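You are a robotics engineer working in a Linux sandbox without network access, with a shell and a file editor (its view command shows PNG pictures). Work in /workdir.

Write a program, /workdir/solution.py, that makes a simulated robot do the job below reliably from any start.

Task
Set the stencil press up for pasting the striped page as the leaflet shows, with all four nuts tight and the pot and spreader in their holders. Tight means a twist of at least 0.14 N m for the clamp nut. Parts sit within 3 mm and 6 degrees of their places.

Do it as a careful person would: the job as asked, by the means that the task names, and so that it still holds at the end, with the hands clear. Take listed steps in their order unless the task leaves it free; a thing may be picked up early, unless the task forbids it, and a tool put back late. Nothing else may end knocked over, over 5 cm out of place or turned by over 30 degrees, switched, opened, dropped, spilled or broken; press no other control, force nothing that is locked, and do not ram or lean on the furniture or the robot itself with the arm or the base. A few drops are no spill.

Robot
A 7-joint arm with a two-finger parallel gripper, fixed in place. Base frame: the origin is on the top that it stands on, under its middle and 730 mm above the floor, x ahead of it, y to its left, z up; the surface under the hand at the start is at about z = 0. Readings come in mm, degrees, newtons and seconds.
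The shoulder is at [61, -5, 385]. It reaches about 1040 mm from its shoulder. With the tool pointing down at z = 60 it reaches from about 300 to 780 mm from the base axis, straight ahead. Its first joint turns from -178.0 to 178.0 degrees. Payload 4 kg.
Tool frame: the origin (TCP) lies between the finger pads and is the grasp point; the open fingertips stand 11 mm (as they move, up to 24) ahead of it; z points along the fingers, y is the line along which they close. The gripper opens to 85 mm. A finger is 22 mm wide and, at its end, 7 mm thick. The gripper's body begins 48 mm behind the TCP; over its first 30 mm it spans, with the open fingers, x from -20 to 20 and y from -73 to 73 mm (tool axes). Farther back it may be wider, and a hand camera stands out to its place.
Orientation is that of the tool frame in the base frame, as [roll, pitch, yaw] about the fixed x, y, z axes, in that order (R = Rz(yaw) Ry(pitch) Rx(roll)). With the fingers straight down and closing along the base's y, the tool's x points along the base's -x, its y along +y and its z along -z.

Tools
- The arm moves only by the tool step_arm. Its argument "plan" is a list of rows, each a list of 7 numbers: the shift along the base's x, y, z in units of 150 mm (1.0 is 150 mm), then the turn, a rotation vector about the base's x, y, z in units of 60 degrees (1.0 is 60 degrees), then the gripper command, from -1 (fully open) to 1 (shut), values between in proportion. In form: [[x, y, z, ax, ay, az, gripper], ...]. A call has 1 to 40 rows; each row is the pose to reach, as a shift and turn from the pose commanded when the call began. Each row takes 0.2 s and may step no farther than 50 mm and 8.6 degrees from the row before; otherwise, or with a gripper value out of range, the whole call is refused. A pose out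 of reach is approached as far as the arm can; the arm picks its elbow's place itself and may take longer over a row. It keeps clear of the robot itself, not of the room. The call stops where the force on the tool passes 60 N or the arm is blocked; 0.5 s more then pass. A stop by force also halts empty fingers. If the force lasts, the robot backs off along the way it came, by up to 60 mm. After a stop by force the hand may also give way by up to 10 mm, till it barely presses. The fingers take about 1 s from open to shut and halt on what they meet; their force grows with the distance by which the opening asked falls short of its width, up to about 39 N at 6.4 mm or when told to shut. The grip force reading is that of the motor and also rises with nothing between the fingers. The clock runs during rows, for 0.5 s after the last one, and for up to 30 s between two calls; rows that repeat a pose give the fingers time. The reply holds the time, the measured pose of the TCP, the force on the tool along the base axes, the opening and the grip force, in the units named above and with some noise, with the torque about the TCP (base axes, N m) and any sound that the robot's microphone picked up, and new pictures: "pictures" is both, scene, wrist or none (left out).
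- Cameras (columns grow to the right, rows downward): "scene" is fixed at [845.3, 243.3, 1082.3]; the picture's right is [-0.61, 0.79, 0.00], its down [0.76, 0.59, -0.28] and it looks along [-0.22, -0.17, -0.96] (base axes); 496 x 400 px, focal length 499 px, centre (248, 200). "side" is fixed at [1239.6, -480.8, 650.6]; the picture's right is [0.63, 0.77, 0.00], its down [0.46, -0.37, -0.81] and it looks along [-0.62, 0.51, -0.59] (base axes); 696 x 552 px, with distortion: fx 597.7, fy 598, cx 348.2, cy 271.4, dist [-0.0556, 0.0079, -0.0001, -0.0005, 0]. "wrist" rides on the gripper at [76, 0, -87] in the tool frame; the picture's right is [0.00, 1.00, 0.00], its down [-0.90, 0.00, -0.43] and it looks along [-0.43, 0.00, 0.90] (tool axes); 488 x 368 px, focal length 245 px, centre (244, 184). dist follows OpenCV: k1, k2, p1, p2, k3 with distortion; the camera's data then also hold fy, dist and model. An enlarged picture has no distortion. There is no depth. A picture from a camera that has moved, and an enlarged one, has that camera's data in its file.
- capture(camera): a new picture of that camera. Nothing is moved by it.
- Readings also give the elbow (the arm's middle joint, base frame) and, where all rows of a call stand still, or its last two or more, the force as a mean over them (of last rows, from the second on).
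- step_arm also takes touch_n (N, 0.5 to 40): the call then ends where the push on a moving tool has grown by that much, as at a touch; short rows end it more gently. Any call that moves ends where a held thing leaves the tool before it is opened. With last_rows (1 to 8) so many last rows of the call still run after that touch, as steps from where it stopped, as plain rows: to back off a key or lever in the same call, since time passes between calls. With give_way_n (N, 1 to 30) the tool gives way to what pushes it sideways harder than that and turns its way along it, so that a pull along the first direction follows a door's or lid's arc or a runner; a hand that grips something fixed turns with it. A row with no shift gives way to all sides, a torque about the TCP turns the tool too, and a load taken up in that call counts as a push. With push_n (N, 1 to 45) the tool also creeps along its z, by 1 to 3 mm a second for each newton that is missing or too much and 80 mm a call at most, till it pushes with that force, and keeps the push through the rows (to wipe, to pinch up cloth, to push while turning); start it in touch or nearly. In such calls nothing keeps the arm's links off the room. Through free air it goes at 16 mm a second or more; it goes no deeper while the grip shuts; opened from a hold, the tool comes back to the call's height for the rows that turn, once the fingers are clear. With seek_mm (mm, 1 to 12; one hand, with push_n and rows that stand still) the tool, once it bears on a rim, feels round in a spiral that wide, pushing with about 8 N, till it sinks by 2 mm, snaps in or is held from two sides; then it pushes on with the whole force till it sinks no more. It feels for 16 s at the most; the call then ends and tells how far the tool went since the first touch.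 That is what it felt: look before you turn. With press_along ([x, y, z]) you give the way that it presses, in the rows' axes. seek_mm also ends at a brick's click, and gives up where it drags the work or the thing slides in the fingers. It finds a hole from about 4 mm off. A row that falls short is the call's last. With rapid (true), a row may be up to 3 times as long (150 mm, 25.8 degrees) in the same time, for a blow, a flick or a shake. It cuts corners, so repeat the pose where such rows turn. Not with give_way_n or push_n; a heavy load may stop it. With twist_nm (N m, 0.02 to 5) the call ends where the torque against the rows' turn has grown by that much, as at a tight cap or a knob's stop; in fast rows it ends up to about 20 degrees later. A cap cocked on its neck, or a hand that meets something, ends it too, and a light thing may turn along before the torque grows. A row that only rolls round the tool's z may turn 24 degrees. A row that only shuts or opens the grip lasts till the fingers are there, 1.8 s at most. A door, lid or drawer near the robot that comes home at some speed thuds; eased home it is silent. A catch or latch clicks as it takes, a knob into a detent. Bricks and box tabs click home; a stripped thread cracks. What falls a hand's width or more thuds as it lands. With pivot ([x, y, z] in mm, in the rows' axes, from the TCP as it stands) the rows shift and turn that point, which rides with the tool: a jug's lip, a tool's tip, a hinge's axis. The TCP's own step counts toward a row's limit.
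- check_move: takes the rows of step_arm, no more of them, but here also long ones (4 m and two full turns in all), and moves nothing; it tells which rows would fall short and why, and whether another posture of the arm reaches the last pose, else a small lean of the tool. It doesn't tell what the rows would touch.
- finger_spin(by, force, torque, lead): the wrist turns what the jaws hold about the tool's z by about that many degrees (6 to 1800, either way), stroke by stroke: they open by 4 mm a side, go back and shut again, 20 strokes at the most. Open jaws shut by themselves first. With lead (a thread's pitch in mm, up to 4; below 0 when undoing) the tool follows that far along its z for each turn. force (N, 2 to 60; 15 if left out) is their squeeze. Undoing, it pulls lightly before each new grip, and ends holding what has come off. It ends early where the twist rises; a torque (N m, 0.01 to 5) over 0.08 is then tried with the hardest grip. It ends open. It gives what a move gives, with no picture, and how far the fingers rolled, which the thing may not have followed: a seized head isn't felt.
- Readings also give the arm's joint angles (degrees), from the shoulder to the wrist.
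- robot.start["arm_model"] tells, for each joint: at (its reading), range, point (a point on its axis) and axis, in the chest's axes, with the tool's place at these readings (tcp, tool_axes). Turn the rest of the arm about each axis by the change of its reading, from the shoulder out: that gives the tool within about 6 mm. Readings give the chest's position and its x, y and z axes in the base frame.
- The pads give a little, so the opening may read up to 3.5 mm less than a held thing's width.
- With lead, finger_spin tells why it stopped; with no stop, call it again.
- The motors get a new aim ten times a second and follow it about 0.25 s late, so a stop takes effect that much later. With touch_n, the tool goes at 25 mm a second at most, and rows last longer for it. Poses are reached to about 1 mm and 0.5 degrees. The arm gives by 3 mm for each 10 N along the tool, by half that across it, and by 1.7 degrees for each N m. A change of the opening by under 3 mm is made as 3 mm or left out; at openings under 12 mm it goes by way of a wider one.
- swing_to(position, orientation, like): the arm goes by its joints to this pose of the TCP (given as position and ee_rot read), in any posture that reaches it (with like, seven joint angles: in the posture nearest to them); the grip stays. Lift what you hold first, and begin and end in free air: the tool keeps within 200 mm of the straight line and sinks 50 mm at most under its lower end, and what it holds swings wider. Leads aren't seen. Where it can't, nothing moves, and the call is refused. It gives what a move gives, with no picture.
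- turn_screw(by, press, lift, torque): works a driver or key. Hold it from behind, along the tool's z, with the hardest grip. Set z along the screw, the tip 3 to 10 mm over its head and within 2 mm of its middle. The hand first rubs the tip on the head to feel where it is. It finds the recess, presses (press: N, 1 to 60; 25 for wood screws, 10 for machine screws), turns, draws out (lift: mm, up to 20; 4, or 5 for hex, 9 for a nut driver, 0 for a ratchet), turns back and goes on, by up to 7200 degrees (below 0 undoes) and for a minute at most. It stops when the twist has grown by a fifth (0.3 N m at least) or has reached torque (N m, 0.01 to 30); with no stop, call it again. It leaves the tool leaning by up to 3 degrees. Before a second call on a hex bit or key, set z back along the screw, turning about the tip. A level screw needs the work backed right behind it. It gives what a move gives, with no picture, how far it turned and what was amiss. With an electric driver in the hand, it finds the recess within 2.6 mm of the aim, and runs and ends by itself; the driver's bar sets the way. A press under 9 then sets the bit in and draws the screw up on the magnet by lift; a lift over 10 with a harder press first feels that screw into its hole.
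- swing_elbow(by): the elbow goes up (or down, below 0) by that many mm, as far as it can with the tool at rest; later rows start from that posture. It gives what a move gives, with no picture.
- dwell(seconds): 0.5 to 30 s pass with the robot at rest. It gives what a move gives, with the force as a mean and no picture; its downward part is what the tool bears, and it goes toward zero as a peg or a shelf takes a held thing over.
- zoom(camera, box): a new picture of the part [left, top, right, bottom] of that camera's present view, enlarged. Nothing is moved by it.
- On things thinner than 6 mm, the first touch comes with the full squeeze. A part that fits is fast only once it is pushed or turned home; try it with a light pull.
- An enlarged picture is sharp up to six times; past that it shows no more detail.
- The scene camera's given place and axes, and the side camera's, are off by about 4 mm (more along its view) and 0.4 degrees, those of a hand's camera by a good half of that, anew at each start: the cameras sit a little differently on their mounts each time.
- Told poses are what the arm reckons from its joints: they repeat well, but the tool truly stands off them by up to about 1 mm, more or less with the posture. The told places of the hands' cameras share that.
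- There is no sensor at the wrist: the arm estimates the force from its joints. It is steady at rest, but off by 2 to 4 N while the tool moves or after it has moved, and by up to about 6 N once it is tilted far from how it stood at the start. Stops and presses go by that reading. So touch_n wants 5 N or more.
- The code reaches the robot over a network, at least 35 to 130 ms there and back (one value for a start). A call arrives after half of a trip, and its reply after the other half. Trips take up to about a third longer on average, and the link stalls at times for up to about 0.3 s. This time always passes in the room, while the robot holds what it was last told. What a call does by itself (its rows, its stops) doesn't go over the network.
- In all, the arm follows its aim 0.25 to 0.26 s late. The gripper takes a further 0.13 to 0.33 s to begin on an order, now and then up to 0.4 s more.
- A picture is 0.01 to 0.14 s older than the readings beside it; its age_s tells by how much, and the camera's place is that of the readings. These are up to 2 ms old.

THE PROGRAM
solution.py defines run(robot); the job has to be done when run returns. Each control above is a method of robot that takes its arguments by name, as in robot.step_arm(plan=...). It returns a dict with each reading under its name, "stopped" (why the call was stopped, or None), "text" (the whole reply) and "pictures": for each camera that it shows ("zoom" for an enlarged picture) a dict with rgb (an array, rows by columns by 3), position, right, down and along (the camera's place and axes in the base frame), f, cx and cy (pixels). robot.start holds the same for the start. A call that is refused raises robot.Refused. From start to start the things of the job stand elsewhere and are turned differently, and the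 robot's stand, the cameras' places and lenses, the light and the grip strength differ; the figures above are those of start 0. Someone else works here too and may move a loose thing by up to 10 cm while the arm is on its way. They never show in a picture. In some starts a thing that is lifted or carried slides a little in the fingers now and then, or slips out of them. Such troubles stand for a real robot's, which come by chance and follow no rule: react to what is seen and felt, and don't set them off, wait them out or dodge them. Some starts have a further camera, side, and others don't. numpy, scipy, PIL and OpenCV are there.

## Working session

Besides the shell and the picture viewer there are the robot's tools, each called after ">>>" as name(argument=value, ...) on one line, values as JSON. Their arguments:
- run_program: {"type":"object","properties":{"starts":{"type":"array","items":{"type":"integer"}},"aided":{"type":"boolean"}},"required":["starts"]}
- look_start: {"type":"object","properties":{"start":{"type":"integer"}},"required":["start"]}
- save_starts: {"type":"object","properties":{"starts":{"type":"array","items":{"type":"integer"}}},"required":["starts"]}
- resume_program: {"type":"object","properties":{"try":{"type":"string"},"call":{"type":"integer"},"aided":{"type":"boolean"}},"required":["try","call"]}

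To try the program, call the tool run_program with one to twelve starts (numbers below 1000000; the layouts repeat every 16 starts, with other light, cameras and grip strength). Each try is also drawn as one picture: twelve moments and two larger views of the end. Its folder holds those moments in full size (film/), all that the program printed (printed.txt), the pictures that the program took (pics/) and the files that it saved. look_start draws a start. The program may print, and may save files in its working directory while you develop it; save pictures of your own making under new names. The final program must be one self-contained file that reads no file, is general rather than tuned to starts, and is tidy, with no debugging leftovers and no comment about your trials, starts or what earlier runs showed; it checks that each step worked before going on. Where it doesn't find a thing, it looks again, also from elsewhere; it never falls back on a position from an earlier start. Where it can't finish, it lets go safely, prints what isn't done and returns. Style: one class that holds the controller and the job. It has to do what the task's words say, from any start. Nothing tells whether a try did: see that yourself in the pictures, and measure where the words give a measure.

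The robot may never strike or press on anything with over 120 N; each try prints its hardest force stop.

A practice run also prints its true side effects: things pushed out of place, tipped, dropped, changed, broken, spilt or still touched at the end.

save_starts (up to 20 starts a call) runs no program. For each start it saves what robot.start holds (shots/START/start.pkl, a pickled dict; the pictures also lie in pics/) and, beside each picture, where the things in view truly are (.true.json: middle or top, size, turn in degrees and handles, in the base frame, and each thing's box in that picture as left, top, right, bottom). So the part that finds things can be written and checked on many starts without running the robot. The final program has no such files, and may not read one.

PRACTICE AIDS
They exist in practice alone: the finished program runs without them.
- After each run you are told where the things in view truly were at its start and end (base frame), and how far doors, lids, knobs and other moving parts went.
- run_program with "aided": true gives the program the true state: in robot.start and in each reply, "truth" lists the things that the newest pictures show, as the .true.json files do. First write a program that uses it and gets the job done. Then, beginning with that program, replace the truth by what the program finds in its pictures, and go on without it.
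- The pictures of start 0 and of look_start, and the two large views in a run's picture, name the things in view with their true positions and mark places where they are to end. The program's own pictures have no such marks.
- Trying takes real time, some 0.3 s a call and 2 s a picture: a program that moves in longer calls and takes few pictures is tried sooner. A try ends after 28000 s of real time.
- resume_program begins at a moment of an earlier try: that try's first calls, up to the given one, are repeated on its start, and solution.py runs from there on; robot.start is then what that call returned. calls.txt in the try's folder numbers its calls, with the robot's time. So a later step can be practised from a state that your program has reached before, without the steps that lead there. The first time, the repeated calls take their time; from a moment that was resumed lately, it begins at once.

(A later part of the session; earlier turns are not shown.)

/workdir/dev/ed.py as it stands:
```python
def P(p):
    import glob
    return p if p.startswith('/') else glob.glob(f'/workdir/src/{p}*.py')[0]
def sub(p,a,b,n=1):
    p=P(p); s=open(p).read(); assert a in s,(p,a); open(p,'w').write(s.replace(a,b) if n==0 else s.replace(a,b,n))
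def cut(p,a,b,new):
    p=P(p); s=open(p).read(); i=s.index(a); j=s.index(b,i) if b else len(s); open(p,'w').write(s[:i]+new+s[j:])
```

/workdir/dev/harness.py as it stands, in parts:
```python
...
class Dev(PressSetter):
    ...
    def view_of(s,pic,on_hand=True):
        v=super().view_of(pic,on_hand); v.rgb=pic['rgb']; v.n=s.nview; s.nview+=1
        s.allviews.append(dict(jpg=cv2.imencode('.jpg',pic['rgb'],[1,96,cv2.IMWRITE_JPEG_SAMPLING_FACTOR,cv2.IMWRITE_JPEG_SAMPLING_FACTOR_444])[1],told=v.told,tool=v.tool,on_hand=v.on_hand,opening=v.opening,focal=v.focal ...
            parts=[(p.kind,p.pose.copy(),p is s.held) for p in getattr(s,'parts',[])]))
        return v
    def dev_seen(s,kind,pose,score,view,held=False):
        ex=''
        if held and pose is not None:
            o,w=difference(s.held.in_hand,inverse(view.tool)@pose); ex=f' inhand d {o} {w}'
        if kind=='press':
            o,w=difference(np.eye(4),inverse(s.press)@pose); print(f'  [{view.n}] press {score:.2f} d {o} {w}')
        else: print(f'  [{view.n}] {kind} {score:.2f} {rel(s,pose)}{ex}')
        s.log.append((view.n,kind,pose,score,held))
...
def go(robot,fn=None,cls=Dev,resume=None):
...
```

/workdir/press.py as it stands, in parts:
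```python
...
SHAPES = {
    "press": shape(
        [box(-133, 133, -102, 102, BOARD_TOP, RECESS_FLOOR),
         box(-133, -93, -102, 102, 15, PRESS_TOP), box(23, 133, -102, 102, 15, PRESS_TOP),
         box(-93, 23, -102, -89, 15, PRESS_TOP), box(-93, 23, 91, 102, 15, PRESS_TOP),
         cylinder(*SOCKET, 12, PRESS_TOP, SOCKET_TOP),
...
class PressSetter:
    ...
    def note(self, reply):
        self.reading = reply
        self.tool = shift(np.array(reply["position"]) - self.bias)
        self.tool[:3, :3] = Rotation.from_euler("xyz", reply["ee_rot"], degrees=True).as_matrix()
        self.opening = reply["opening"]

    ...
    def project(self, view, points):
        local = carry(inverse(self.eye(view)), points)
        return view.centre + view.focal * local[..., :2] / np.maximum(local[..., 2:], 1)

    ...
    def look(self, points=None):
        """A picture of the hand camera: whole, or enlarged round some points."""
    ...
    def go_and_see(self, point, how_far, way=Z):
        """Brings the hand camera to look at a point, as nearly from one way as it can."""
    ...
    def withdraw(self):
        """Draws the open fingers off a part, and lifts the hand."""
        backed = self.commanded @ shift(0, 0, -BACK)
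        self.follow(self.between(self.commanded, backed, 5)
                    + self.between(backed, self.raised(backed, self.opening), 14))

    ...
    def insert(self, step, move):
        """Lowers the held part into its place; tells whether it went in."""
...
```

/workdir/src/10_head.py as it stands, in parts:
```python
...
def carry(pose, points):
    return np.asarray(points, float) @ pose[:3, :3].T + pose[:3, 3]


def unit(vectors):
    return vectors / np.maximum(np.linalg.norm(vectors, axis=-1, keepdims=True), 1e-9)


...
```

View /workdir/tmp/v.png

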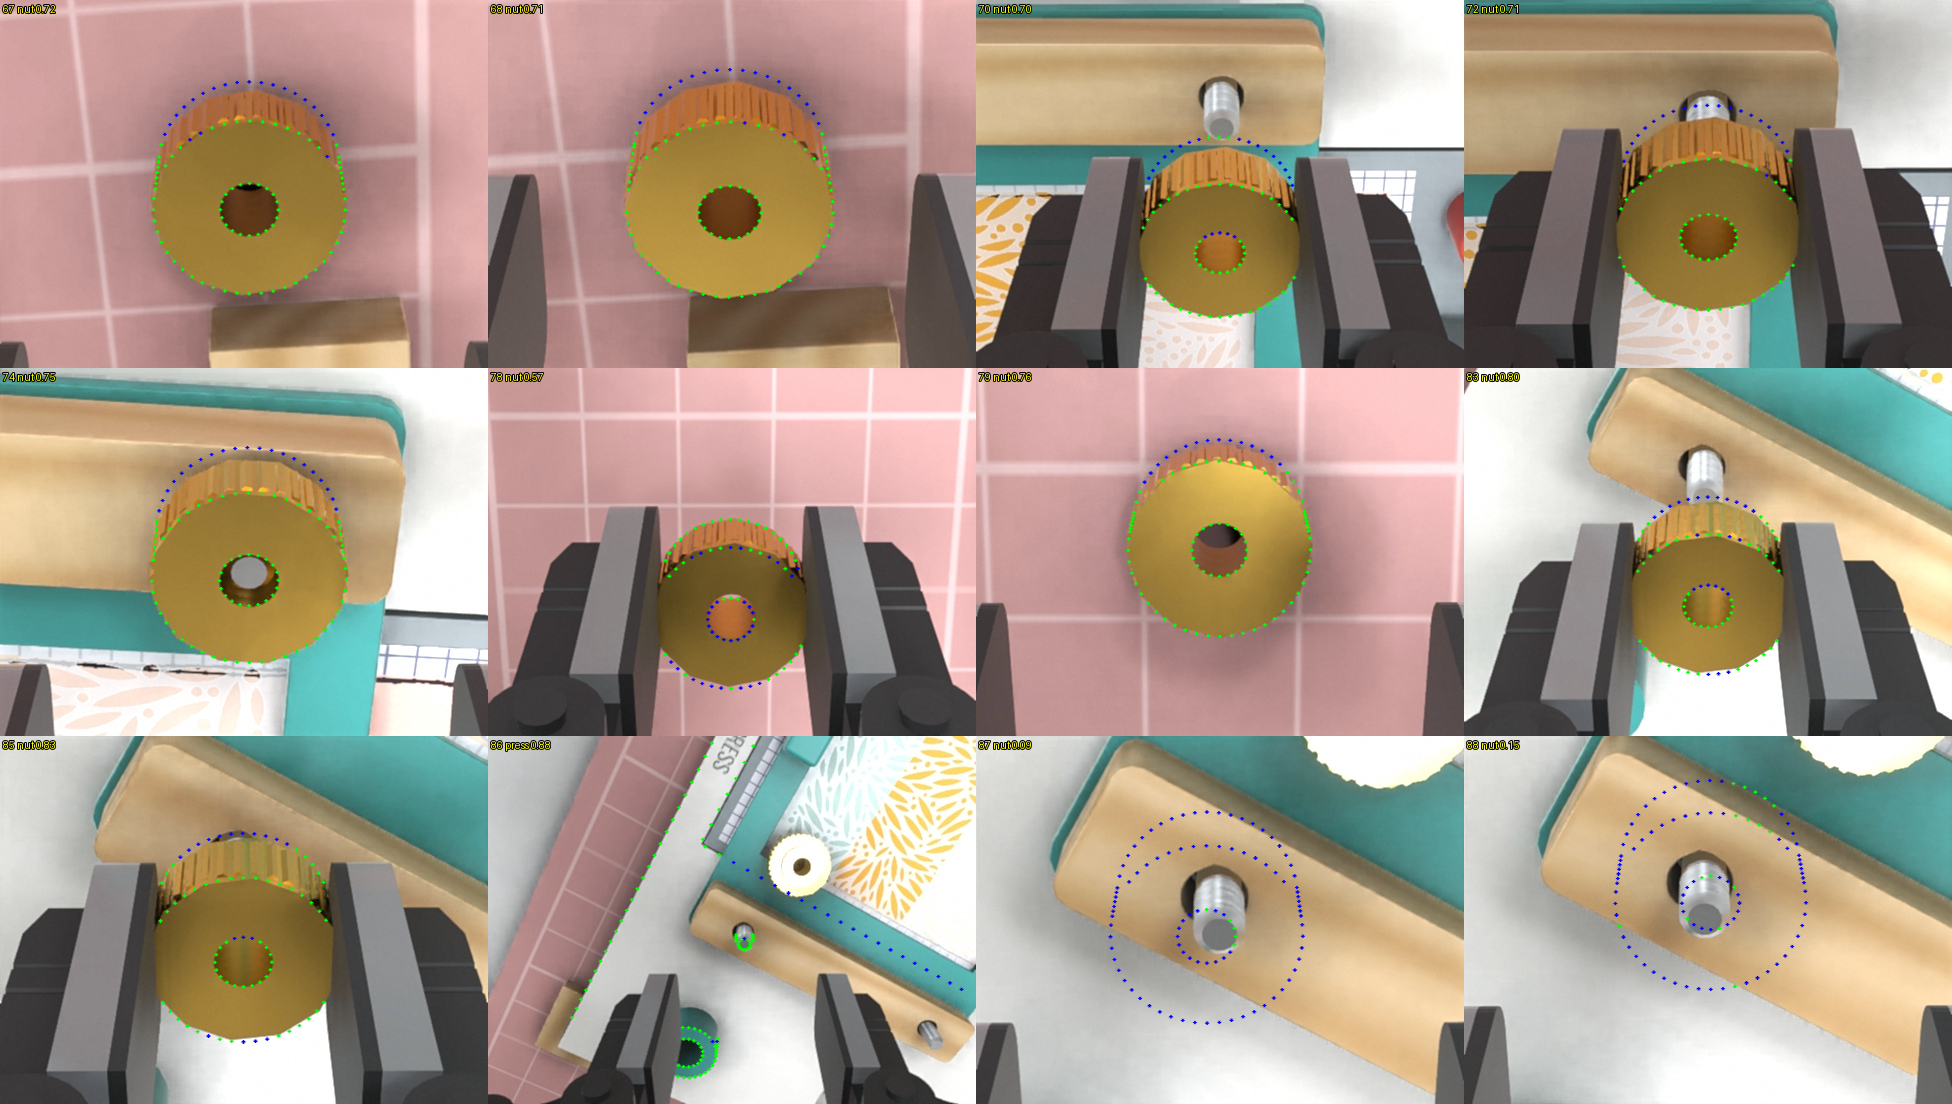

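```bash
cd /workdir; sed -n '176,188p' runs/011_start4/calls.txt
cat > solution.py <<'E'
import sys; sys.path.insert(0,'/workdir/dev')
from harness import *
def exp(J):
    R=J.robot
    def show(tag,r):
        J.note(r); J.commanded=J.tool.copy()
        print(tag,r['clock'],r['position'],r['ee_rot'],r['wrist_force'],r['ft_torque'],r['opening'],r['gripper_force'],r['stopped'],{k:r[k] for k in r if k in('sound','sounds','heard','fingers rolled','strokes')})
    def tr():
        r=R.capture(camera='side'); print([t for t in r.get('truth',[]) if 'nut' in t['name'] and t['centre'][2]>35])
    print(list(J.reading)); tr()
    J.tool0=J.tool.copy()
    for tq in (0.2,0.3,0.45,0.7,1.2):
        r=R.finger_spin(by=120,force=15,torque=tq,lead=1); show(f'tq {tq}',r); print(r['text'].split('chest axes')[1].split('\n',1)[1]); tr()
    J.commanded=J.tool.copy(); J.grip_command=-.3; J.withdraw()
    p=[q for q in J.parts if q.kind=='nut' and q.pose[2,3]<20]; p=min(p,key=lambda q:np.linalg.norm(q.pose[:3,3]-[672,-319,14]))
    for way in ((-1,.3,.25),(-1,.3,.7)):
        if J.go_and_see(p.pose[:3,3],190,unit(np.array(way))):
            v=J.look(carry(p.pose,SHAPES['nut'].skin)); J.dev_seen('nut',p.pose,0,v)
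    for c,pt in (('side',p.pose[:3,3]),('side',[602,-92,43])):
        v=J.view_of(R.start['pictures'][c],False); u=J.project(v,np.array(pt,float)); w=58
        J.view_of(R.zoom(camera=c,box=[float(u[0]-w),float(u[1]-46),float(u[0]+w),float(u[1]+46)])['pictures']['zoom'],False)
def run(robot): go(robot,exp,resume=('011',187))
E
sed -i 's/resume=(.011.,187)/resume=("011",187)/' solution.py
```

```text
176 227.3 s zoom
177 227.4 s zoom
178 228.4 s step_arm
179 229.2 s step_arm
180 231.1 s step_arm
181 293.0 s finger_spin
182 364.2 s finger_spin
183 412.3 s finger_spin
184 413.5 s step_arm
185 415.2 s step_arm
186 415.3 s zoom
187 415.4 s zoom
188 419.3 s step_arm
```

>>> resume_program(try="011_start4", call=183, aided=true)

```text
start 4: the program ran to its end; ended at 494 s after 19 calls; force stops 0; side effects: none; picture: runs/012_start4/film.png
truly, at the start (base frame, mm): mounted striped page middle [735.0, -135.0, 15.0], turned 135.0 degrees; framed leaf stencil middle [272.0, 117.0, 16.0], turned 135.0 degrees; red register pin middle [609.0, -327.0, 11.0], turned 12.0 degrees; clamp bar middle [640.0, -230.0, 14.0], turned -135.0 degrees; red register pin middle [481.0, -198.0, 11.0], turned 167.0 degrees; clamp bar middle [601.0, -268.0, 14.0], turned -135.0 degrees; sealed paste pot middle [442.0, 327.0, 27.0], turned 72.0 degrees; pink paste spreader middle [358.0, 178.0, 21.0], turned -135.0 degrees; clamp nut middle [779.0, -319.0, 14.0], turned 76.0 degrees; clamp nut middle [760.0, -261.0, 14.0], turned -150.0 degrees; clamp nut middle [672.0, -319.0, 14.0], turned 127.0 degrees; clamp nut middle [499.0, -165.0, 14.0], turned 127.0 degrees; stencil press middle [541.0, 4.0, 28.0], turned 135.0 degrees; pink project board middle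 [527.0, -10.0, 10.0], turned 135.0 degrees; press leaflet middle [344.0, -272.0, 133.0], turned 133.0 degrees
truly, at the end (base frame, mm): mounted striped page middle [565.0, -21.0, 26.0], turned 135.0 degrees; framed leaf stencil middle [579.0, -9.0, 30.0], turned 135.0 degrees; red register pin middle [480.0, -47.0, 23.0], turned 30.0 degrees; clamp bar middle [633.0, -63.0, 31.0], turned -45.0 degrees; red register pin middle [540.0, -106.0, 23.0], turned -157.0 degrees; clamp bar middle [526.0, 46.0, 31.0], turned -45.0 degrees; sealed paste pot middle [442.0, 327.0, 27.0], turned 72.0 degrees; pink paste spreader middle [358.0, 178.0, 21.0], turned -135.0 degrees; clamp nut middle [779.0, -319.0, 14.0], turned 76.0 degrees; clamp nut middle [760.0, -261.0, 14.0], turned -150.0 degrees; clamp nut middle [672.0, -319.0, 14.0], turned 127.0 degrees; clamp nut middle [602.0, -92.0, 43.0], turned 119.0 degrees; shut purple tin middle [799.0, -445.0, 11.0], turned 147.0 degrees; shut green tin middle [720.0, -517.0, 11.0], turned 140.0 degrees; press leaflet middle [344.0, -272.0, 133.0], turned 133.0 degrees; shut orange tin middle [802.0, -530.0, 11.0], turned 115.0 degrees
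END t 493.6 real 167 views 6 done 7
```

```bash
cd /workdir; cat runs/012*/log.txt | cut -c1-420; python3 dev/harness.py 012 0-3 2 700
```

```text
['stopped', 'text', 'clock', 'position', 'ee_rot', 'wrist_force', 'mean force', 'ft_torque', 'opening', 'gripper_force', 'joint angles', 'elbow', 'chest position', 'chest axes', 'truth', 'pictures']
[{'name': 'clamp nut', 'centre': [602.0, -92.0, 43.0], 'size': [22.0, 22.0, 12.0], 'yaw': 120.0, 'tilt': 0, 'foot_top_z': [37.0, 49.0]}]
tq 0.2 422.4 [603.4, -91.7, 64.9] [178.7, -0.9, -160.7] [-2.4, -1.1, -1.7] [0.1, -0.13, -0.15] 31.6 0.1 None {'fingers rolled': 120.0, 'strokes': 2}
fingers rolled: 120.0
strokes: 2
[{'name': 'clamp nut', 'centre': [602.0, -92.0, 43.0], 'size': [22.0, 22.0, 12.0], 'yaw': 120.0, 'tilt': 0, 'foot_top_z': [37.0, 49.0]}]
tq 0.3 438.8 [603.2, -91.8, 65.3] [178.8, -0.9, -161.0] [-2.0, 0.0, -1.2] [0.14, -0.18, 0.0] 32.8 0.0 None {'fingers rolled': 120.0, 'strokes': 2}
fingers rolled: 120.0
strokes: 2
[{'name': 'clamp nut', 'centre': [602.0, -92.0, 43.0], 'size': [22.0, 22.0, 12.0], 'yaw': 120.0, 'tilt': 0, 'foot_top_z': [37.0, 49.0]}]
tq 0.45 455.6 [603.2, -91.7, 65.4] [179.0, -0.9, -161.0] [-1.4, 1.1, -3.1] [-0.28, -0.14, -0.08] 32.8 0.2 None {'fingers rolled': 120.0, 'strokes': 2}
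fingers rolled: 120.0
strokes: 2
[{'name': 'clamp nut', 'centre': [602.0, -92.0, 43.0], 'size': [22.0, 22.0, 12.0], 'yaw': 120.0, 'tilt': 0, 'foot_top_z': [37.0, 49.0]}]
tq 0.7 471.5 [602.5, -91.9, 65.7] [178.9, -0.6, -161.6] [-1.2, 2.8, -0.9] [-0.56, -0.16, 0.04] 32.8 0.1 None {'fingers rolled': 120.0, 'strokes': 2}
fingers rolled: 120.0
strokes: 2
[{'name': 'clamp nut', 'centre': [602.0, -92.0, 43.0], 'size': [22.0, 22.0, 12.0], 'yaw': 120.0, 'tilt': 0, 'foot_top_z': [37.0, 49.0]}]
tq 1.2 487.7 [602.8, -91.9, 66.1] [178.6, -0.5, -161.8] [-1.0, 2.7, -1.6] [-0.32, -0.18, 0.07] 32.8 0.0 None {'fingers rolled': 120.0, 'strokes': 2}
fingers rolled: 120.0
strokes: 2
[{'name': 'clamp nut', 'centre': [602.0, -92.0, 43.0], 'size': [22.0, 22.0, 12.0], 'yaw': 119.0, 'tilt': 0, 'foot_top_z': [37.0, 49.0]}]
  [0] nut 0.00 [-321.61  135.89   15.07] z[ 0.05 -0.09  0.99] yaw -62.9
  [1] nut 0.00 [-321.61  135.89   15.07] z[ 0.05 -0.09  0.99] yaw -62.9
```

View /workdir/tmp/v.png

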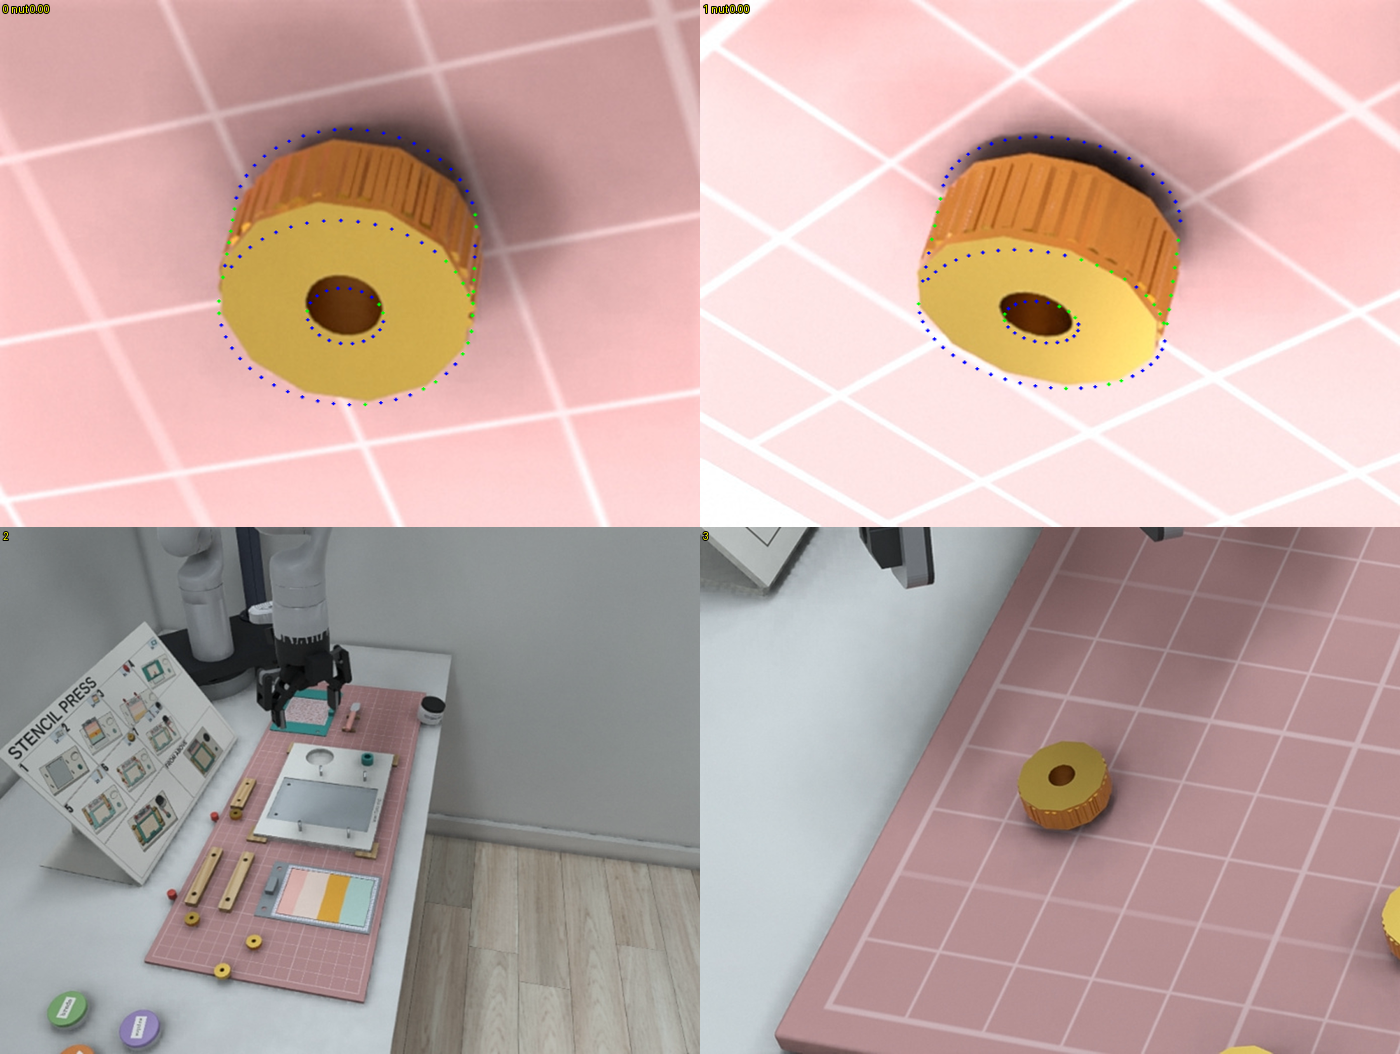

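```bash
cd /workdir; ls; wc -l src/*; cat build.sh; cat src/10_head* src/15_looks* src/17_grips*
```

```text
__pycache__
build.sh
dev
pics
press.py
runs
shots
solution.py
src
start0
tmp
  353 src/10_head.py
   88 src/15_looks.py
   85 src/17_grips.py
  217 src/20_arm.py
  221 src/30_vision.py
  244 src/40_find.py
  103 src/50_plan.py
  265 src/60_job.py
 1576 total
#!/bin/sh
cat /workdir/src/[0-9]*.py > /workdir/press.py && python3 -c "import sys; sys.path.insert(0,'/workdir'); import press"
"""Sets the stencil press up as its leaflet shows.

Every part is found by fitting a model of its edges to pictures of the hand camera, which is
first calibrated on the press. Grasps are planned against a model of the room, and each part is
measured again in the hand and at its place. Lengths are mm, angles degrees, poses 4 x 4.
The press frame lies on the table under the middle of the press, with y towards the leaflet.
"""
from functools import lru_cache
from itertools import product
from types import SimpleNamespace as Record

import cv2
import numpy as np
from scipy.spatial.transform import Rotation

X, Y, Z = np.eye(3)
LEAST_SCORE = 0.5
SWELL = 0.15


class Stuck(Exception):
    """The job cannot go on."""


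# ---------------------------------------------------------------- poses

def shift(*offset):
    pose = np.eye(4)
    pose[:3, 3] = np.ravel(offset)
    return pose


def turn(axis, angle=1.0):
    pose = np.eye(4)
    pose[:3, :3] = cv2.Rodrigues(np.radians(angle) * np.asarray(axis, float))[0]
    return pose


def inverse(pose):
    return np.linalg.inv(pose)


def carry(pose, points):
    return np.asarray(points, float) @ pose[:3, :3].T + pose[:3, 3]


def unit(vectors):
    return vectors / np.maximum(np.linalg.norm(vectors, axis=-1, keepdims=True), 1e-9)


def angle_between(a, b):
    return np.degrees(np.arctan2(np.linalg.norm(np.cross(a, b)), np.dot(a, b)))


def difference(start, end):
    """The shift and the rotation vector that lead from one pose to another."""
    spin = Rotation.from_matrix(end[:3, :3] @ start[:3, :3].T).as_rotvec(degrees=True)
    return end[:3, 3] - start[:3, 3], spin


def moved(pose, offset, spin=(0, 0, 0)):
    """The pose shifted, and turned about its own origin, along the base's axes."""
    result = turn(spin) @ pose
    result[:3, 3] = pose[:3, 3] + offset
    return result


def aimed(pose, column, direction):
    """The pose after the least turn that lays one of its axes along a direction."""
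    axis = pose[:3, column]
    return moved(pose, 0, unit(np.cross(axis, direction)) * angle_between(axis, direction))


def distance(a, b):
    """How far apart the origins of two poses are."""
    return np.linalg.norm(a[:3, 3] - b[:3, 3])


# ---------------------------------------------------------------- solids

def box(x0, x1, y0, y1, z0, z1):
    return [(x0 + x1) / 2, (y0 + y1) / 2, (z0 + z1) / 2,
            abs(x1 - x0) / 2, abs(y1 - y0) / 2, abs(z1 - z0) / 2, 0]


def cylinder(x, y, radius, z0, z1):
    return [x, y, (z0 + z1) / 2, radius, radius, abs(z1 - z0) / 2, 1]


def posed(solids, pose):
    """Rows of [middle, half sizes, round or not, axes] in the frame that the pose is given in."""
    solids = np.array(solids, float)
    axes = np.tile(pose[:3, :3].ravel(), (len(solids), 1))
    return np.hstack([carry(pose, solids[:, :3]), solids[:, 3:7], axes])


def within(solids, points):
    """The points in the frame of each solid."""
    return (points[None] - solids[:, None, :3]) @ solids[:, 7:].reshape(-1, 3, 3)


def gaps(solids, points):
    """The signed distance of each point (columns) from each solid (rows)."""
    local = within(solids, points)
    beyond = np.abs(local) - solids[:, None, 3:6]
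    rounds = solids[:, 6] > 0
    beyond[rounds, :, 0] = np.linalg.norm(local[rounds, :, :2], axis=2) - solids[rounds, 3:4]
    beyond[rounds, :, 1] = -1e3
    return np.linalg.norm(np.maximum(beyond, 0), axis=2) + np.minimum(beyond.max(2), 0)


def clearance(solids, points, limit=60.0):
    """The least distance between points and solids, up to a limit."""
    middle = points.mean(0)
    radius = np.linalg.norm(points - middle, axis=1).max()
    near = gaps(solids, middle[None])[:, 0] < radius + limit
    return min(gaps(solids[near], points).min(), limit) if near.any() else limit


def hidden(solids, eye, points):
    """Which points have a solid between themselves and the eye."""
    start = within(solids, eye[None])
    ray = within(solids, points) - start
    ray[np.abs(ray) < 1e-9] = 1e-9
    half = solids[:, None, 3:6]
    first, last = (-np.sign(ray) * half - start) / ray, (np.sign(ray) * half - start) / ray
    enter, leave = first.max(2), last.min(2)
    rounds = solids[:, 6] > 0
    flat_start, flat_ray = start[rounds, :, :2], ray[rounds, :, :2]
    a, b = (flat_ray ** 2).sum(2), (flat_start * flat_ray).sum(2)
    root = b * b - a * ((flat_start ** 2).sum(2) - solids[rounds, 3:4] ** 2)
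    width = np.sqrt(np.maximum(root, 0))
    enter[rounds] = np.maximum(enter[rounds], (-b - width) / a)
    leave[rounds] = np.minimum(leave[rounds], (-b + width) / a)
    return ((enter < leave) & (enter < 1) & (enter > 0)).any(0)


def surface(solids, spacing):
    """Points all over the surfaces of solids."""
    points = []
    for *middle, hx, hy, hz, is_round in solids:
        counts = [int(np.ceil(2 * half / spacing)) + 1 for half in (hx, hy, hz)]
        cube = np.array(list(product(*(np.linspace(-1, 1, count) for count in counts))))
        cube = cube[np.abs(cube).max(1) == 1]
        if is_round:
            cube[:, :2] = unit(cube[:, :2]) * np.abs(cube[:, :2]).max(1, keepdims=True)
        points.append(cube * [hx, hy, hz] + middle)
    return np.vstack(points)


# ---------------------------------------------------------------- edges
# An edge sample is a row of: point, tangent, the normals of its two faces, the way outward,
# the change of colour to expect on that way (weights of red, green and blue), and its sort.

PRINTED, SHARP, OUTLINE = range(3)
ANY = (0, 0, 0)
DARK = (1 / 3, 1 / 3, 1 / 3)
LIGHT = (-1 / 3, -1 / 3, -1 / 3)
RED = (-0.7, 0.7, 0)
TEAL = (1, -0.7, -0.3)
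YELLOW = (-0.15, -0.75, 0.9)
NOT_PINK = (0.8, -0.8, 0)


def circle(x, y, radius, count=32):
    angles = np.arange(count) * 2 * np.pi / count
    normals = np.stack([np.cos(angles), np.sin(angles), 0 * angles], 1)
    return [x, y, 0] + radius * normals, normals


def polygon(corners, spacing, margin=2.0):
    """Points and outward normals along a polygon that runs anticlockwise."""
    corners = np.array([[x, y, 0.0] for x, y in corners])
    points, normals = [], []
    for start, end in zip(corners, np.roll(corners, -1, 0)):
        length, along = np.linalg.norm(end - start), unit(end - start)
        for run in np.linspace(margin, length - margin, max(5, int(length / spacing))):
            points.append(start + run * along)
            normals.append(np.cross(along, Z))
    return np.array(points), np.array(normals)


def rectangle(x0, x1, y0, y1, spacing, margin=2.0):
    return polygon([(x0, y0), (x1, y0), (x1, y1), (x0, y1)], spacing, margin)


def samples(points, tangents, face_a, face_b, outward, colour, sort):
    columns = np.broadcast_arrays(points, tangents, face_a, face_b, outward, np.array(colour))
    return np.hstack([*columns, np.full((len(points), 1), sort)])


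def mark(line, z, colour, side=1):
    """A line on a flat face, such as the rim of a hole."""
    points, normals = line
    return samples(points + z * Z, np.cross(Z, normals), side * Z, side * Z, normals, colour,
                   PRINTED)


def rim(line, z, side, colour, sort=SHARP):
    """The top (side 1) or bottom (side -1) edge of an upright wall."""
    points, normals = line
    return samples(points + z * Z, np.cross(Z, normals), side * Z, normals, normals + side * Z,
                   colour, sort)


def wall(x, y, radius, heights, colour):
    """The two lines along which a round wall is seen in outline."""
    points, normals = circle(x, y, radius, 36)
    before, after = carry(turn(Z, -5), normals), carry(turn(Z, 5), normals)
    return np.vstack([samples(points + z * Z, Z, before, after, normals, colour, OUTLINE)
                      for z in heights])


def relaid(edges, pose):
    edges = edges.copy()
    edges[:, :15] = (edges[:, :15].reshape(-1, 5, 3) @ pose[:3, :3].T).reshape(-1, 15)
    edges[:, :3] += pose[:3, 3]
    return edges


def shape(solids, edges, spacing=4.0):
    skin = surface(solids, spacing)
    return Record(solids=solids, edges=np.vstack(edges), skin=skin,
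                  radius=np.linalg.norm(skin, axis=1).max())


# ---------------------------------------------------------------- the kit

STUDS = [(-111, 24), (41, 24), (-111, -60), (41, -60)]
PIN_HOLES = [(-77, 78), (7, 78)]
WELL, SOCKET = (97, 40), (97, -55)
BOARD_TOP, RECESS_FLOOR, PRESS_TOP, SOCKET_TOP, STUD_TOP = 8, 19, 22, 38, 47
WELL_FLOOR, SOCKET_FLOOR = 11, 19
LEAFLET_FACE = turn(X, 60) @ shift(0, 0, 3)
LEAFLET_PICTURES = [[(56, 16), (146, 16), (146, 86), (56, 86)],
                    [(-159, 39), (-63, 19), (-40, 72), (-133, 93)]]
BLADE = [(-4, 29), (4, 29), (9.9, 38), (7.8, 64), (-7.8, 64), (-9.9, 38)]
BOTH_SIDES = (1, -1)

SHAPES = {
    "press": shape(
        [box(-133, 133, -102, 102, BOARD_TOP, RECESS_FLOOR),
         box(-133, -93, -102, 102, 15, PRESS_TOP), box(23, 133, -102, 102, 15, PRESS_TOP),
         box(-93, 23, -102, -89, 15, PRESS_TOP), box(-93, 23, 91, 102, 15, PRESS_TOP),
         cylinder(*SOCKET, 12, PRESS_TOP, SOCKET_TOP),
         *(cylinder(*stud, 3, PRESS_TOP, STUD_TOP - 1) for stud in STUDS)],
        [rim(rectangle(-133, 133, -102, 102, 5), PRESS_TOP, 1, NOT_PINK),
         mark(rectangle(-93, 23, -89, 91, 6), PRESS_TOP, DARK),
         mark(circle(*WELL, 27.6), PRESS_TOP, ANY),
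         rim(circle(*SOCKET, 12), SOCKET_TOP, 1, TEAL),
         wall(*SOCKET, 12, range(25, 37, 2), TEAL),
         mark(circle(*SOCKET, 6.7, 20), SOCKET_TOP, DARK),
         *(mark(circle(*hole, 3.43, 16), RECESS_FLOOR, DARK) for hole in PIN_HOLES),
         *(mark(circle(*stud, 2.02, 12), STUD_TOP, ANY) for stud in STUDS),
         *(wall(*stud, 3, np.arange(38, 44.1, 1.5), ANY) for stud in STUDS)], 30),
    "leaflet": shape(
        [box(-212, 212, 0, 306, -12, 0)],
        [relaid(mark(polygon(corners, 5), 0, DARK), LEAFLET_FACE) for corners in LEAFLET_PICTURES]
        + [relaid(mark(circle(133, 63, 8.5), 0, DARK), LEAFLET_FACE)], 100),
    "page": shape(
        [box(-57, 57, -89, 89, 0, 2.8), box(-15, 15, 70, 84, 2.8, 15)],
        [mark(rectangle(-52.6, 52.6, -85.2, 63, 4), 3, LIGHT),
         rim(rectangle(-56.7, 56.7, -88.7, 88.7, 6), 2.6, 1, ANY, OUTLINE),
         rim(rectangle(-56.7, 56.7, -88.7, 88.7, 6), 0.2, -1, ANY, OUTLINE),
         *(mark(circle(x, 77, 3.7, 24), 2.8, ANY) for x in (-42, 42))], 9),
    "stencil": shape(
        [box(-88, 88, -62, 62, 0, 3), box(-15, 15, -62, -50, 3, 15)],
        [rim(rectangle(-87.8, 87.8, -61.8, 61.8, 4, 5), 2.8, 1, TEAL, OUTLINE),
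         rim(rectangle(-87.8, 87.8, -61.8, 61.8, 4, 5), 0.2, -1, TEAL, OUTLINE),
         rim(rectangle(-14.7, 14.7, -61.7, -50.3, 2), 14.7, 1, ANY, OUTLINE),
         mark(rectangle(-50, 50, -50, 50, 6), 3, ANY),
         *(mark(circle(x, y, 3.9, 20), 3, ANY) for x in (-76, 76) for y in (-42, 42))], 9),
    "bar": shape(
        [box(-10, 10, -60, 60, -6, 6)],
        [*(rim(rectangle(-10, 10, -60, 60, 3, 3), 6 * side, side, YELLOW) for side in BOTH_SIDES),
         *(mark(circle(0, y, 3.9, 20), 6 * side, DARK, side)
           for y in (-42, 42) for side in BOTH_SIDES)]),
    "nut": shape(
        [cylinder(0, 0, 11, -6, 6)],
        [*(rim(circle(0, 0, 10.85, 48), 6 * side, side, YELLOW) for side in BOTH_SIDES),
         *(mark(circle(0, 0, 3.28, 20), 6 * side, DARK, side) for side in BOTH_SIDES),
         wall(0, 0, 10.85, np.linspace(-4.5, 4.5, 7), YELLOW)]),
    "pin": shape(
        [cylinder(0, 0, 7, -6, 6), cylinder(0, 0, 3, -15, -6)],
        [rim(circle(0, 0, 6.65), 5.65, 1, RED, OUTLINE),
         rim(circle(0, 0, 6.8), -5.8, -1, RED, OUTLINE),
         wall(0, 0, 6.92, np.linspace(-5, 4, 8), RED),
         wall(0, 0, 3, np.linspace(-13.5, -7, 8), ANY),
         rim(circle(0, 0, 2.8, 20), -14.8, -1, ANY, OUTLINE)], 2.5),
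    "pot": shape(
        [cylinder(0, 0, 26, -22, 22)],
        [rim(circle(0, 0, 25.7, 64), 21.7, 1, DARK, OUTLINE),
         rim(circle(0, 0, 26, 64), 12, -1, DARK),
         wall(0, 0, 26, np.linspace(13, 20, 5), DARK),
         wall(0, 0, 26, np.linspace(-19, 10, 12), ANY),
         rim(circle(0, 0, 25.5, 48), -21.5, -1, ANY, OUTLINE)], 7),
    "spreader": shape(
        [cylinder(0, 0, 6, -39.5, 27), box(-8, 8, -0.8, 0.8, 37, 63.5)],
        [wall(0, 0, 6, np.linspace(-37, 22, 30), ANY),
         rim(circle(0, 0, 4.6, 24), -39.5, -1, ANY, OUTLINE),
         *(relaid(rim(polygon(BLADE, 1.5), 0.9 * side, side, ANY, OUTLINE), turn(X, 90))
           for side in BOTH_SIDES)]),
}

# What is fixed round the press: table, board, corner blocks, pin rack, spreader rest, walls.
FIXTURES = [box(-2000, 610, -2000, 620, -50, 0), box(-400, 400, -140, 180, 0, BOARD_TOP),
            *(box(104 * x, 141 * x, 73 * y, 110 * y, BOARD_TOP, 17)
              for x, y in product(BOTH_SIDES, BOTH_SIDES)),
            box(-70, 10, 138, 162, BOARD_TOP, 19),
            *(box(x - 3, x + 3, -8, 20, BOARD_TOP, 15) for x in (210, 259)),
            *(box(x - 3, x + 3, y - 3, y + 3, 15, 20) for x in (210, 259) for y in (-4.5, 16.5)),
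            box(610, 700, -2000, 700, -700, 2000), box(-2000, 700, 620, 700, -700, 2000)]
ANY_PART = box(-450, 400, -190, 200, 0, 40)
SAFE_HEIGHT = 64
BACK = 15
STAND = [box(-90, 130, -135, 295, 55, 102), cylinder(0, 0, 115, 0, 60),
         cylinder(60, 0, 52, 100, 440), cylinder(-10, 200, 60, 100, 1500)]


# ---------------------------------------------------------------- the hand

CAMERA_PLACE = np.array([75.7, 0, -87.3])
CAMERA = shift(CAMERA_PLACE) @ turn(Y, -25.5) @ turn(Z, 90)
WRIST = [box(-20, 20, -68, 68, -90, -48), cylinder(0, 0, 39, -140, -78),
         box(-60, -35, -19, 19, -128, -76)]
BEHIND_CAMERA = [box(35, 98, -16, 16, -120, -76), box(40, 88, -46, 46, -175, -128),
                 cylinder(0, 0, 47, -355, -140)]


def fingertip(opening):
    """How far the fingertips stand ahead of the TCP."""
    return np.interp(opening, [0, 22, 40, 52, 60, 72, 85], [24.2, 24, 22.6, 20.7, 19.1, 15.8, 11.1])


def fingers(opening):
    """The solids of the two finger ends, and those of their links."""
    inner, tip = opening / 2, fingertip(opening)
    ends, links = [], []
    for side in BOTH_SIDES:
        ends += [box(-11, 11, side * inner, side * (inner + 7.5), tip - 38, tip),
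                 box(-8, 8, side * inner, side * (inner + 13), tip - 38, tip - 7)]
        links += [box(-19, 19, side * inner, side * (inner + 28), tip - 56, tip - 36),
                  box(-20, 20, 0, side * min(76, inner + 52), -92, tip - 54)]
    return ends, links


@lru_cache(maxsize=None)
def hand_skin(opening):
    """Points on the finger ends, and points on the rest of the hand."""
    ends, links = fingers(opening)
    return surface(ends, 3.8), surface(links + WRIST + BEHIND_CAMERA, 19)




# ---------------------------------------------------------------- colours

def ramp(value, low, high):
    return np.clip((value - low) / (high - low), 0, 1)


def tints(colours, spacing):
    """How much each point of a white-balanced plan view is of each of the kit's colours."""
    red, green, blue = np.log(colours + 4).transpose(2, 0, 1)
    warm, cold, light = red - green, blue - green, (red + green + blue) / 3
    around = cv2.medianBlur(np.uint8(np.clip(light * 40, 0, 255)), int(30 / spacing) * 2 + 1) / 40
    brass = ramp(-cold, 0.42, 0.65) * ramp(warm, -0.15, 0)
    return {"pink": ramp(warm + 0.6 * cold, 0.06, 0.24),
            "red": ramp(warm + 0.5 * cold, 0.55, 0.8),
            "brass": brass,
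            "wood": ramp(-cold, 0.1, 0.22) * ramp(warm, -0.05, 0.05) * (1 - 0.7 * brass),
            "teal": ramp(-warm, 0.35, 0.6),
            "mint": ramp(-warm, 0.03, 0.12),
            "black": ramp(np.median(light) - light, 0.55, 0.95),
            "bright": ramp(np.abs(light - around), 0.04, 0.14)}


def looks(height, spacing, yaws, least, *patches):
    """How a thing looks from above: patches of (tint, weight, area, area left out)."""
    return Record(height=height, spacing=spacing, yaws=yaws, least=least, patches=patches)


def patch(x0, x1, y0, y1):
    return box(x0, x1, y0, y1, -99, 99)


def disc(radius):
    return cylinder(0, 0, radius, -99, 99)


def spot(tint, inner, outer):
    return (tint, 1, disc(inner), None), (tint, -0.7, disc(outer + 8), disc(outer))


BOARD_PATCH, PRESS_PATCH = patch(-400, 400, -140, 180), patch(-133, 133, -102, 102)
LOOKS = {
    "press": looks(14, 8, range(0, 360, 3), 0.1,
                   ("pink", 1, BOARD_PATCH, PRESS_PATCH), ("pink", -0.5, PRESS_PATCH, None),
                   ("pink", -0.6, patch(-440, 440, -180, 220), BOARD_PATCH)),
    "page": looks(11, 3, range(0, 360, 4), 0.45,
                  ("brass", 0.7, patch(-48, 48, -38, -5), None),
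                  ("brass", -0.5, patch(-60, 60, -55, 12), patch(-52, 52, -42, -1)),
                  ("mint", 0.3, patch(-48, 48, -75, -42), None)),
    "stencil": looks(11, 3, range(0, 180, 4), 0.35,
                     ("teal", 1, patch(-88, 88, -62, 62), patch(-50, 50, -50, 50)),
                     ("teal", -0.5, patch(-100, 100, -74, 74), patch(-88, 88, -62, 62))),
    "bar": looks(16, 2, range(0, 180, 5), 0.35,
                 ("wood", 1, patch(-9, 9, -58, 58), None),
                 ("wood", -0.4, patch(-22, 22, -72, 72), patch(-13, 13, -62, 62))),
    "nut": looks(14, 2, [0], 0.25, *spot("brass", 11, 17)),
    "pin": looks(20, 1.5, [0], 0.25, *spot("red", 7, 12)),
    "pot": looks(48, 3, [0], 0.25, *spot("black", 24, 34)),
    "spreader": looks(18, 1.5, range(0, 360, 6), 0.35,
                      ("bright", 0.5, patch(-38, 26, -4, 4), None),
                      ("bright", 0.5, patch(38, 62, -7, 7), None),
                      ("bright", -0.4, patch(-50, 74, -18, 18), patch(-42, 66, -9, 9)),
                      ("pink", 0.3, patch(-38, 26, -4, 4), None),
                      ("pink", -0.3, patch(38, 62, -7, 7), None)),
}


def plan_grid(x0, x1, y0, y1, spacing, height=0.0):
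    xs, ys = np.meshgrid(np.arange(x0, x1 + 0.1, spacing), np.arange(y0, y1 + 0.1, spacing))
    return np.dstack([xs, ys, np.full_like(xs, height, float)])


@lru_cache(maxsize=None)
def stamps(kind, yaw):
    """For each tint, the kernel that picks a thing out of a plan view."""
    look = LOOKS[kind]
    reach = max(np.hypot(abs(area[0]) + area[3], abs(area[1]) + area[4])
                for _, _, area, _ in look.patches)
    reach = np.ceil(reach / look.spacing) * look.spacing
    grid = plan_grid(-reach, reach, -reach, reach, look.spacing)
    kernels = {}
    for tint, weight, *areas in look.patches:
        solids = posed([area for area in areas if area], turn(Z, yaw))
        inside = (gaps(solids, grid.reshape(-1, 3)) <= 0).reshape(-1, *grid.shape[:2])
        mask = inside[0] & ~inside[1:].any(0)
        kernels[tint] = kernels.get(tint, 0) + np.float32(weight * mask / mask.sum())
    return kernels


# ---------------------------------------------------------------- places and grips

def spins(count):
    return [turn(Z, 360 * k / count) for k in range(count)]


def flipped(poses):
    return poses + [pose @ turn(Y, 180) for pose in poses]


# The turns after which a part is as it was.
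SYMMETRIES = {"page": spins(1), "stencil": spins(1), "bar": flipped(spins(2)),
              "nut": flipped(spins(24)), "pin": spins(24), "pot": spins(24), "spreader": spins(2)}
ROUND = ("nut", "pin", "pot")

# The ways in which a part can lie on a level top, the usual one first.
RESTS = {"page": [np.eye(4)],
         "stencil": spins(2),
         "bar": [shift(0, 0, 6), shift(0, 0, 10) @ turn(Y, 90)],
         "nut": [shift(0, 0, 6)] + [spin @ shift(0, 0, 11) @ turn(Y, 90) for spin in spins(8)[:4]],
         "pin": [shift(0, 0, 15), shift(0, 0, 6) @ turn(Y, 180)]
         + [spin @ shift(0, 0, 7) @ turn(Y, 90) for spin in spins(8)],
         "pot": [shift(0, 0, 22)]
         + [spin @ shift(-17, 0, 26) @ turn(Y, 90) for spin in spins(8)],
         "spreader": [shift(0, 0, 6) @ turn(Y, 90) @ turn(Z, 90)]}


def job_step(kind, x, y, z, entry):
    """A part's place in the press frame, and how far above that it meets what guides it."""
    return Record(kind=kind, place=shift(x, y, z), entry=entry, part=None)


def job_steps():
    """The steps of the leaflet, in their order."""
    return [job_step("page", -35, 1, RECESS_FLOOR, 3),
            *(job_step("pin", *hole, PRESS_TOP + 6, 9) for hole in PIN_HOLES),
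            job_step("stencil", -35, -18, PRESS_TOP, 25),
            *(job_step("bar", x, -18, 31, 22) for x in (-111, 41)),
            *(job_step("nut", *STUDS[k], 43, 10) for k in (0, 3, 1, 2)),
            job_step("pot", *WELL, WELL_FLOOR + 22, PRESS_TOP - WELL_FLOOR),
            job_step("spreader", *SOCKET, SOCKET_FLOOR + 39.5, SOCKET_TOP - SOCKET_FLOOR)]


def hold(middle, yaw, width, patch_size, cost=0.0, leans=range(-180, 180, 10), spare=14):
    """Two opposite faces of a part: where, how far apart, and the half sizes of their patch."""
    return Record(frame=shift(middle) @ turn(Z, yaw) @ turn(X, 180), width=width, cost=cost,
                  patch=patch_size, leans=leans, opening=width + spare)


SLIGHT = range(-60, 61, 10)
HOLDS = {
    "page": [*(hold((0, 77, 9), yaw, 14, (10, 6), 0, SLIGHT) for yaw in (0, 180)),
             *(hold((0, 77, 9), yaw, 30, (7, 6), 1, SLIGHT) for yaw in (90, 270))],
    "stencil": [*(hold((0, -56, 9), yaw, 12, (10, 6), 0, SLIGHT) for yaw in (0, 180)),
                *(hold((0, -56, 9), yaw, 30, (6, 6), 1, SLIGHT) for yaw in (90, 270))],
    "bar": [*(hold((0, y, 0), 90, 20, (10, 6), abs(y) / 25, SLIGHT) for y in (0, -25, 25)),
            hold((0, 0, 0), 90, 20, (10, 6), 1.5, SLIGHT, 5)],
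    "nut": [hold((0, 0, 0), 0, 22, (0, 6)), hold((0, 0, 0), 0, 22, (0, 6), 1.5, spare=6)],
    "pin": [hold((0, 0, 0), 0, 14, (0, 6)), hold((0, 0, 0), 0, 14, (0, 6), 1.5, spare=6)],
    "pot": [hold((0, 0, 5), 0, 52, (0, 11), spare=18)],
    "spreader": [hold((0, 0, 2), 90 + roll, 12, (0, 10), abs(roll) / 40,
                      [side * lean for side in BOTH_SIDES for lean in range(35, 146, 5)], 22)
                 for roll in (0, -30, 30)],
}


@lru_cache(maxsize=None)
def grips(kind):
    """The ways to hold a part: the tool's pose in its frame, and a cost for a scant hold."""
    rows = []
    for family, (faces, lean) in enumerate((faces, lean) for faces in HOLDS[kind]
                                           for lean in faces.leans):
        contact = np.array(list(product(np.linspace(-1, 1, 5), [0], np.linspace(-0.95, 0.95, 11))))
        contact = carry(turn(Y, -lean), contact * [faces.patch[0], 0, faces.patch[1]])
        for aside, depth in product((0, -4, 4, -8, 8), np.arange(-3, 14, 1.0)):
            covered = np.mean((np.abs(contact[:, 0] + aside) <= 10.5) & (contact[:, 2] < depth))
            if covered >= 0.3:
                tool = faces.frame @ turn(Y, lean) @ shift(-aside, 0, depth - fingertip(faces.width))
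                cost = faces.cost + 5 * (1 - covered) ** 2 + 0.03 * abs(aside) + 0.01 * depth
                rows.append((tool, cost, faces.width, faces.opening, family,
                             lean == 0 and aside == 0))
    return Record(**dict(zip(("tool", "cost", "width", "opening", "family", "axial"),
                             map(np.array, zip(*rows)))))
```

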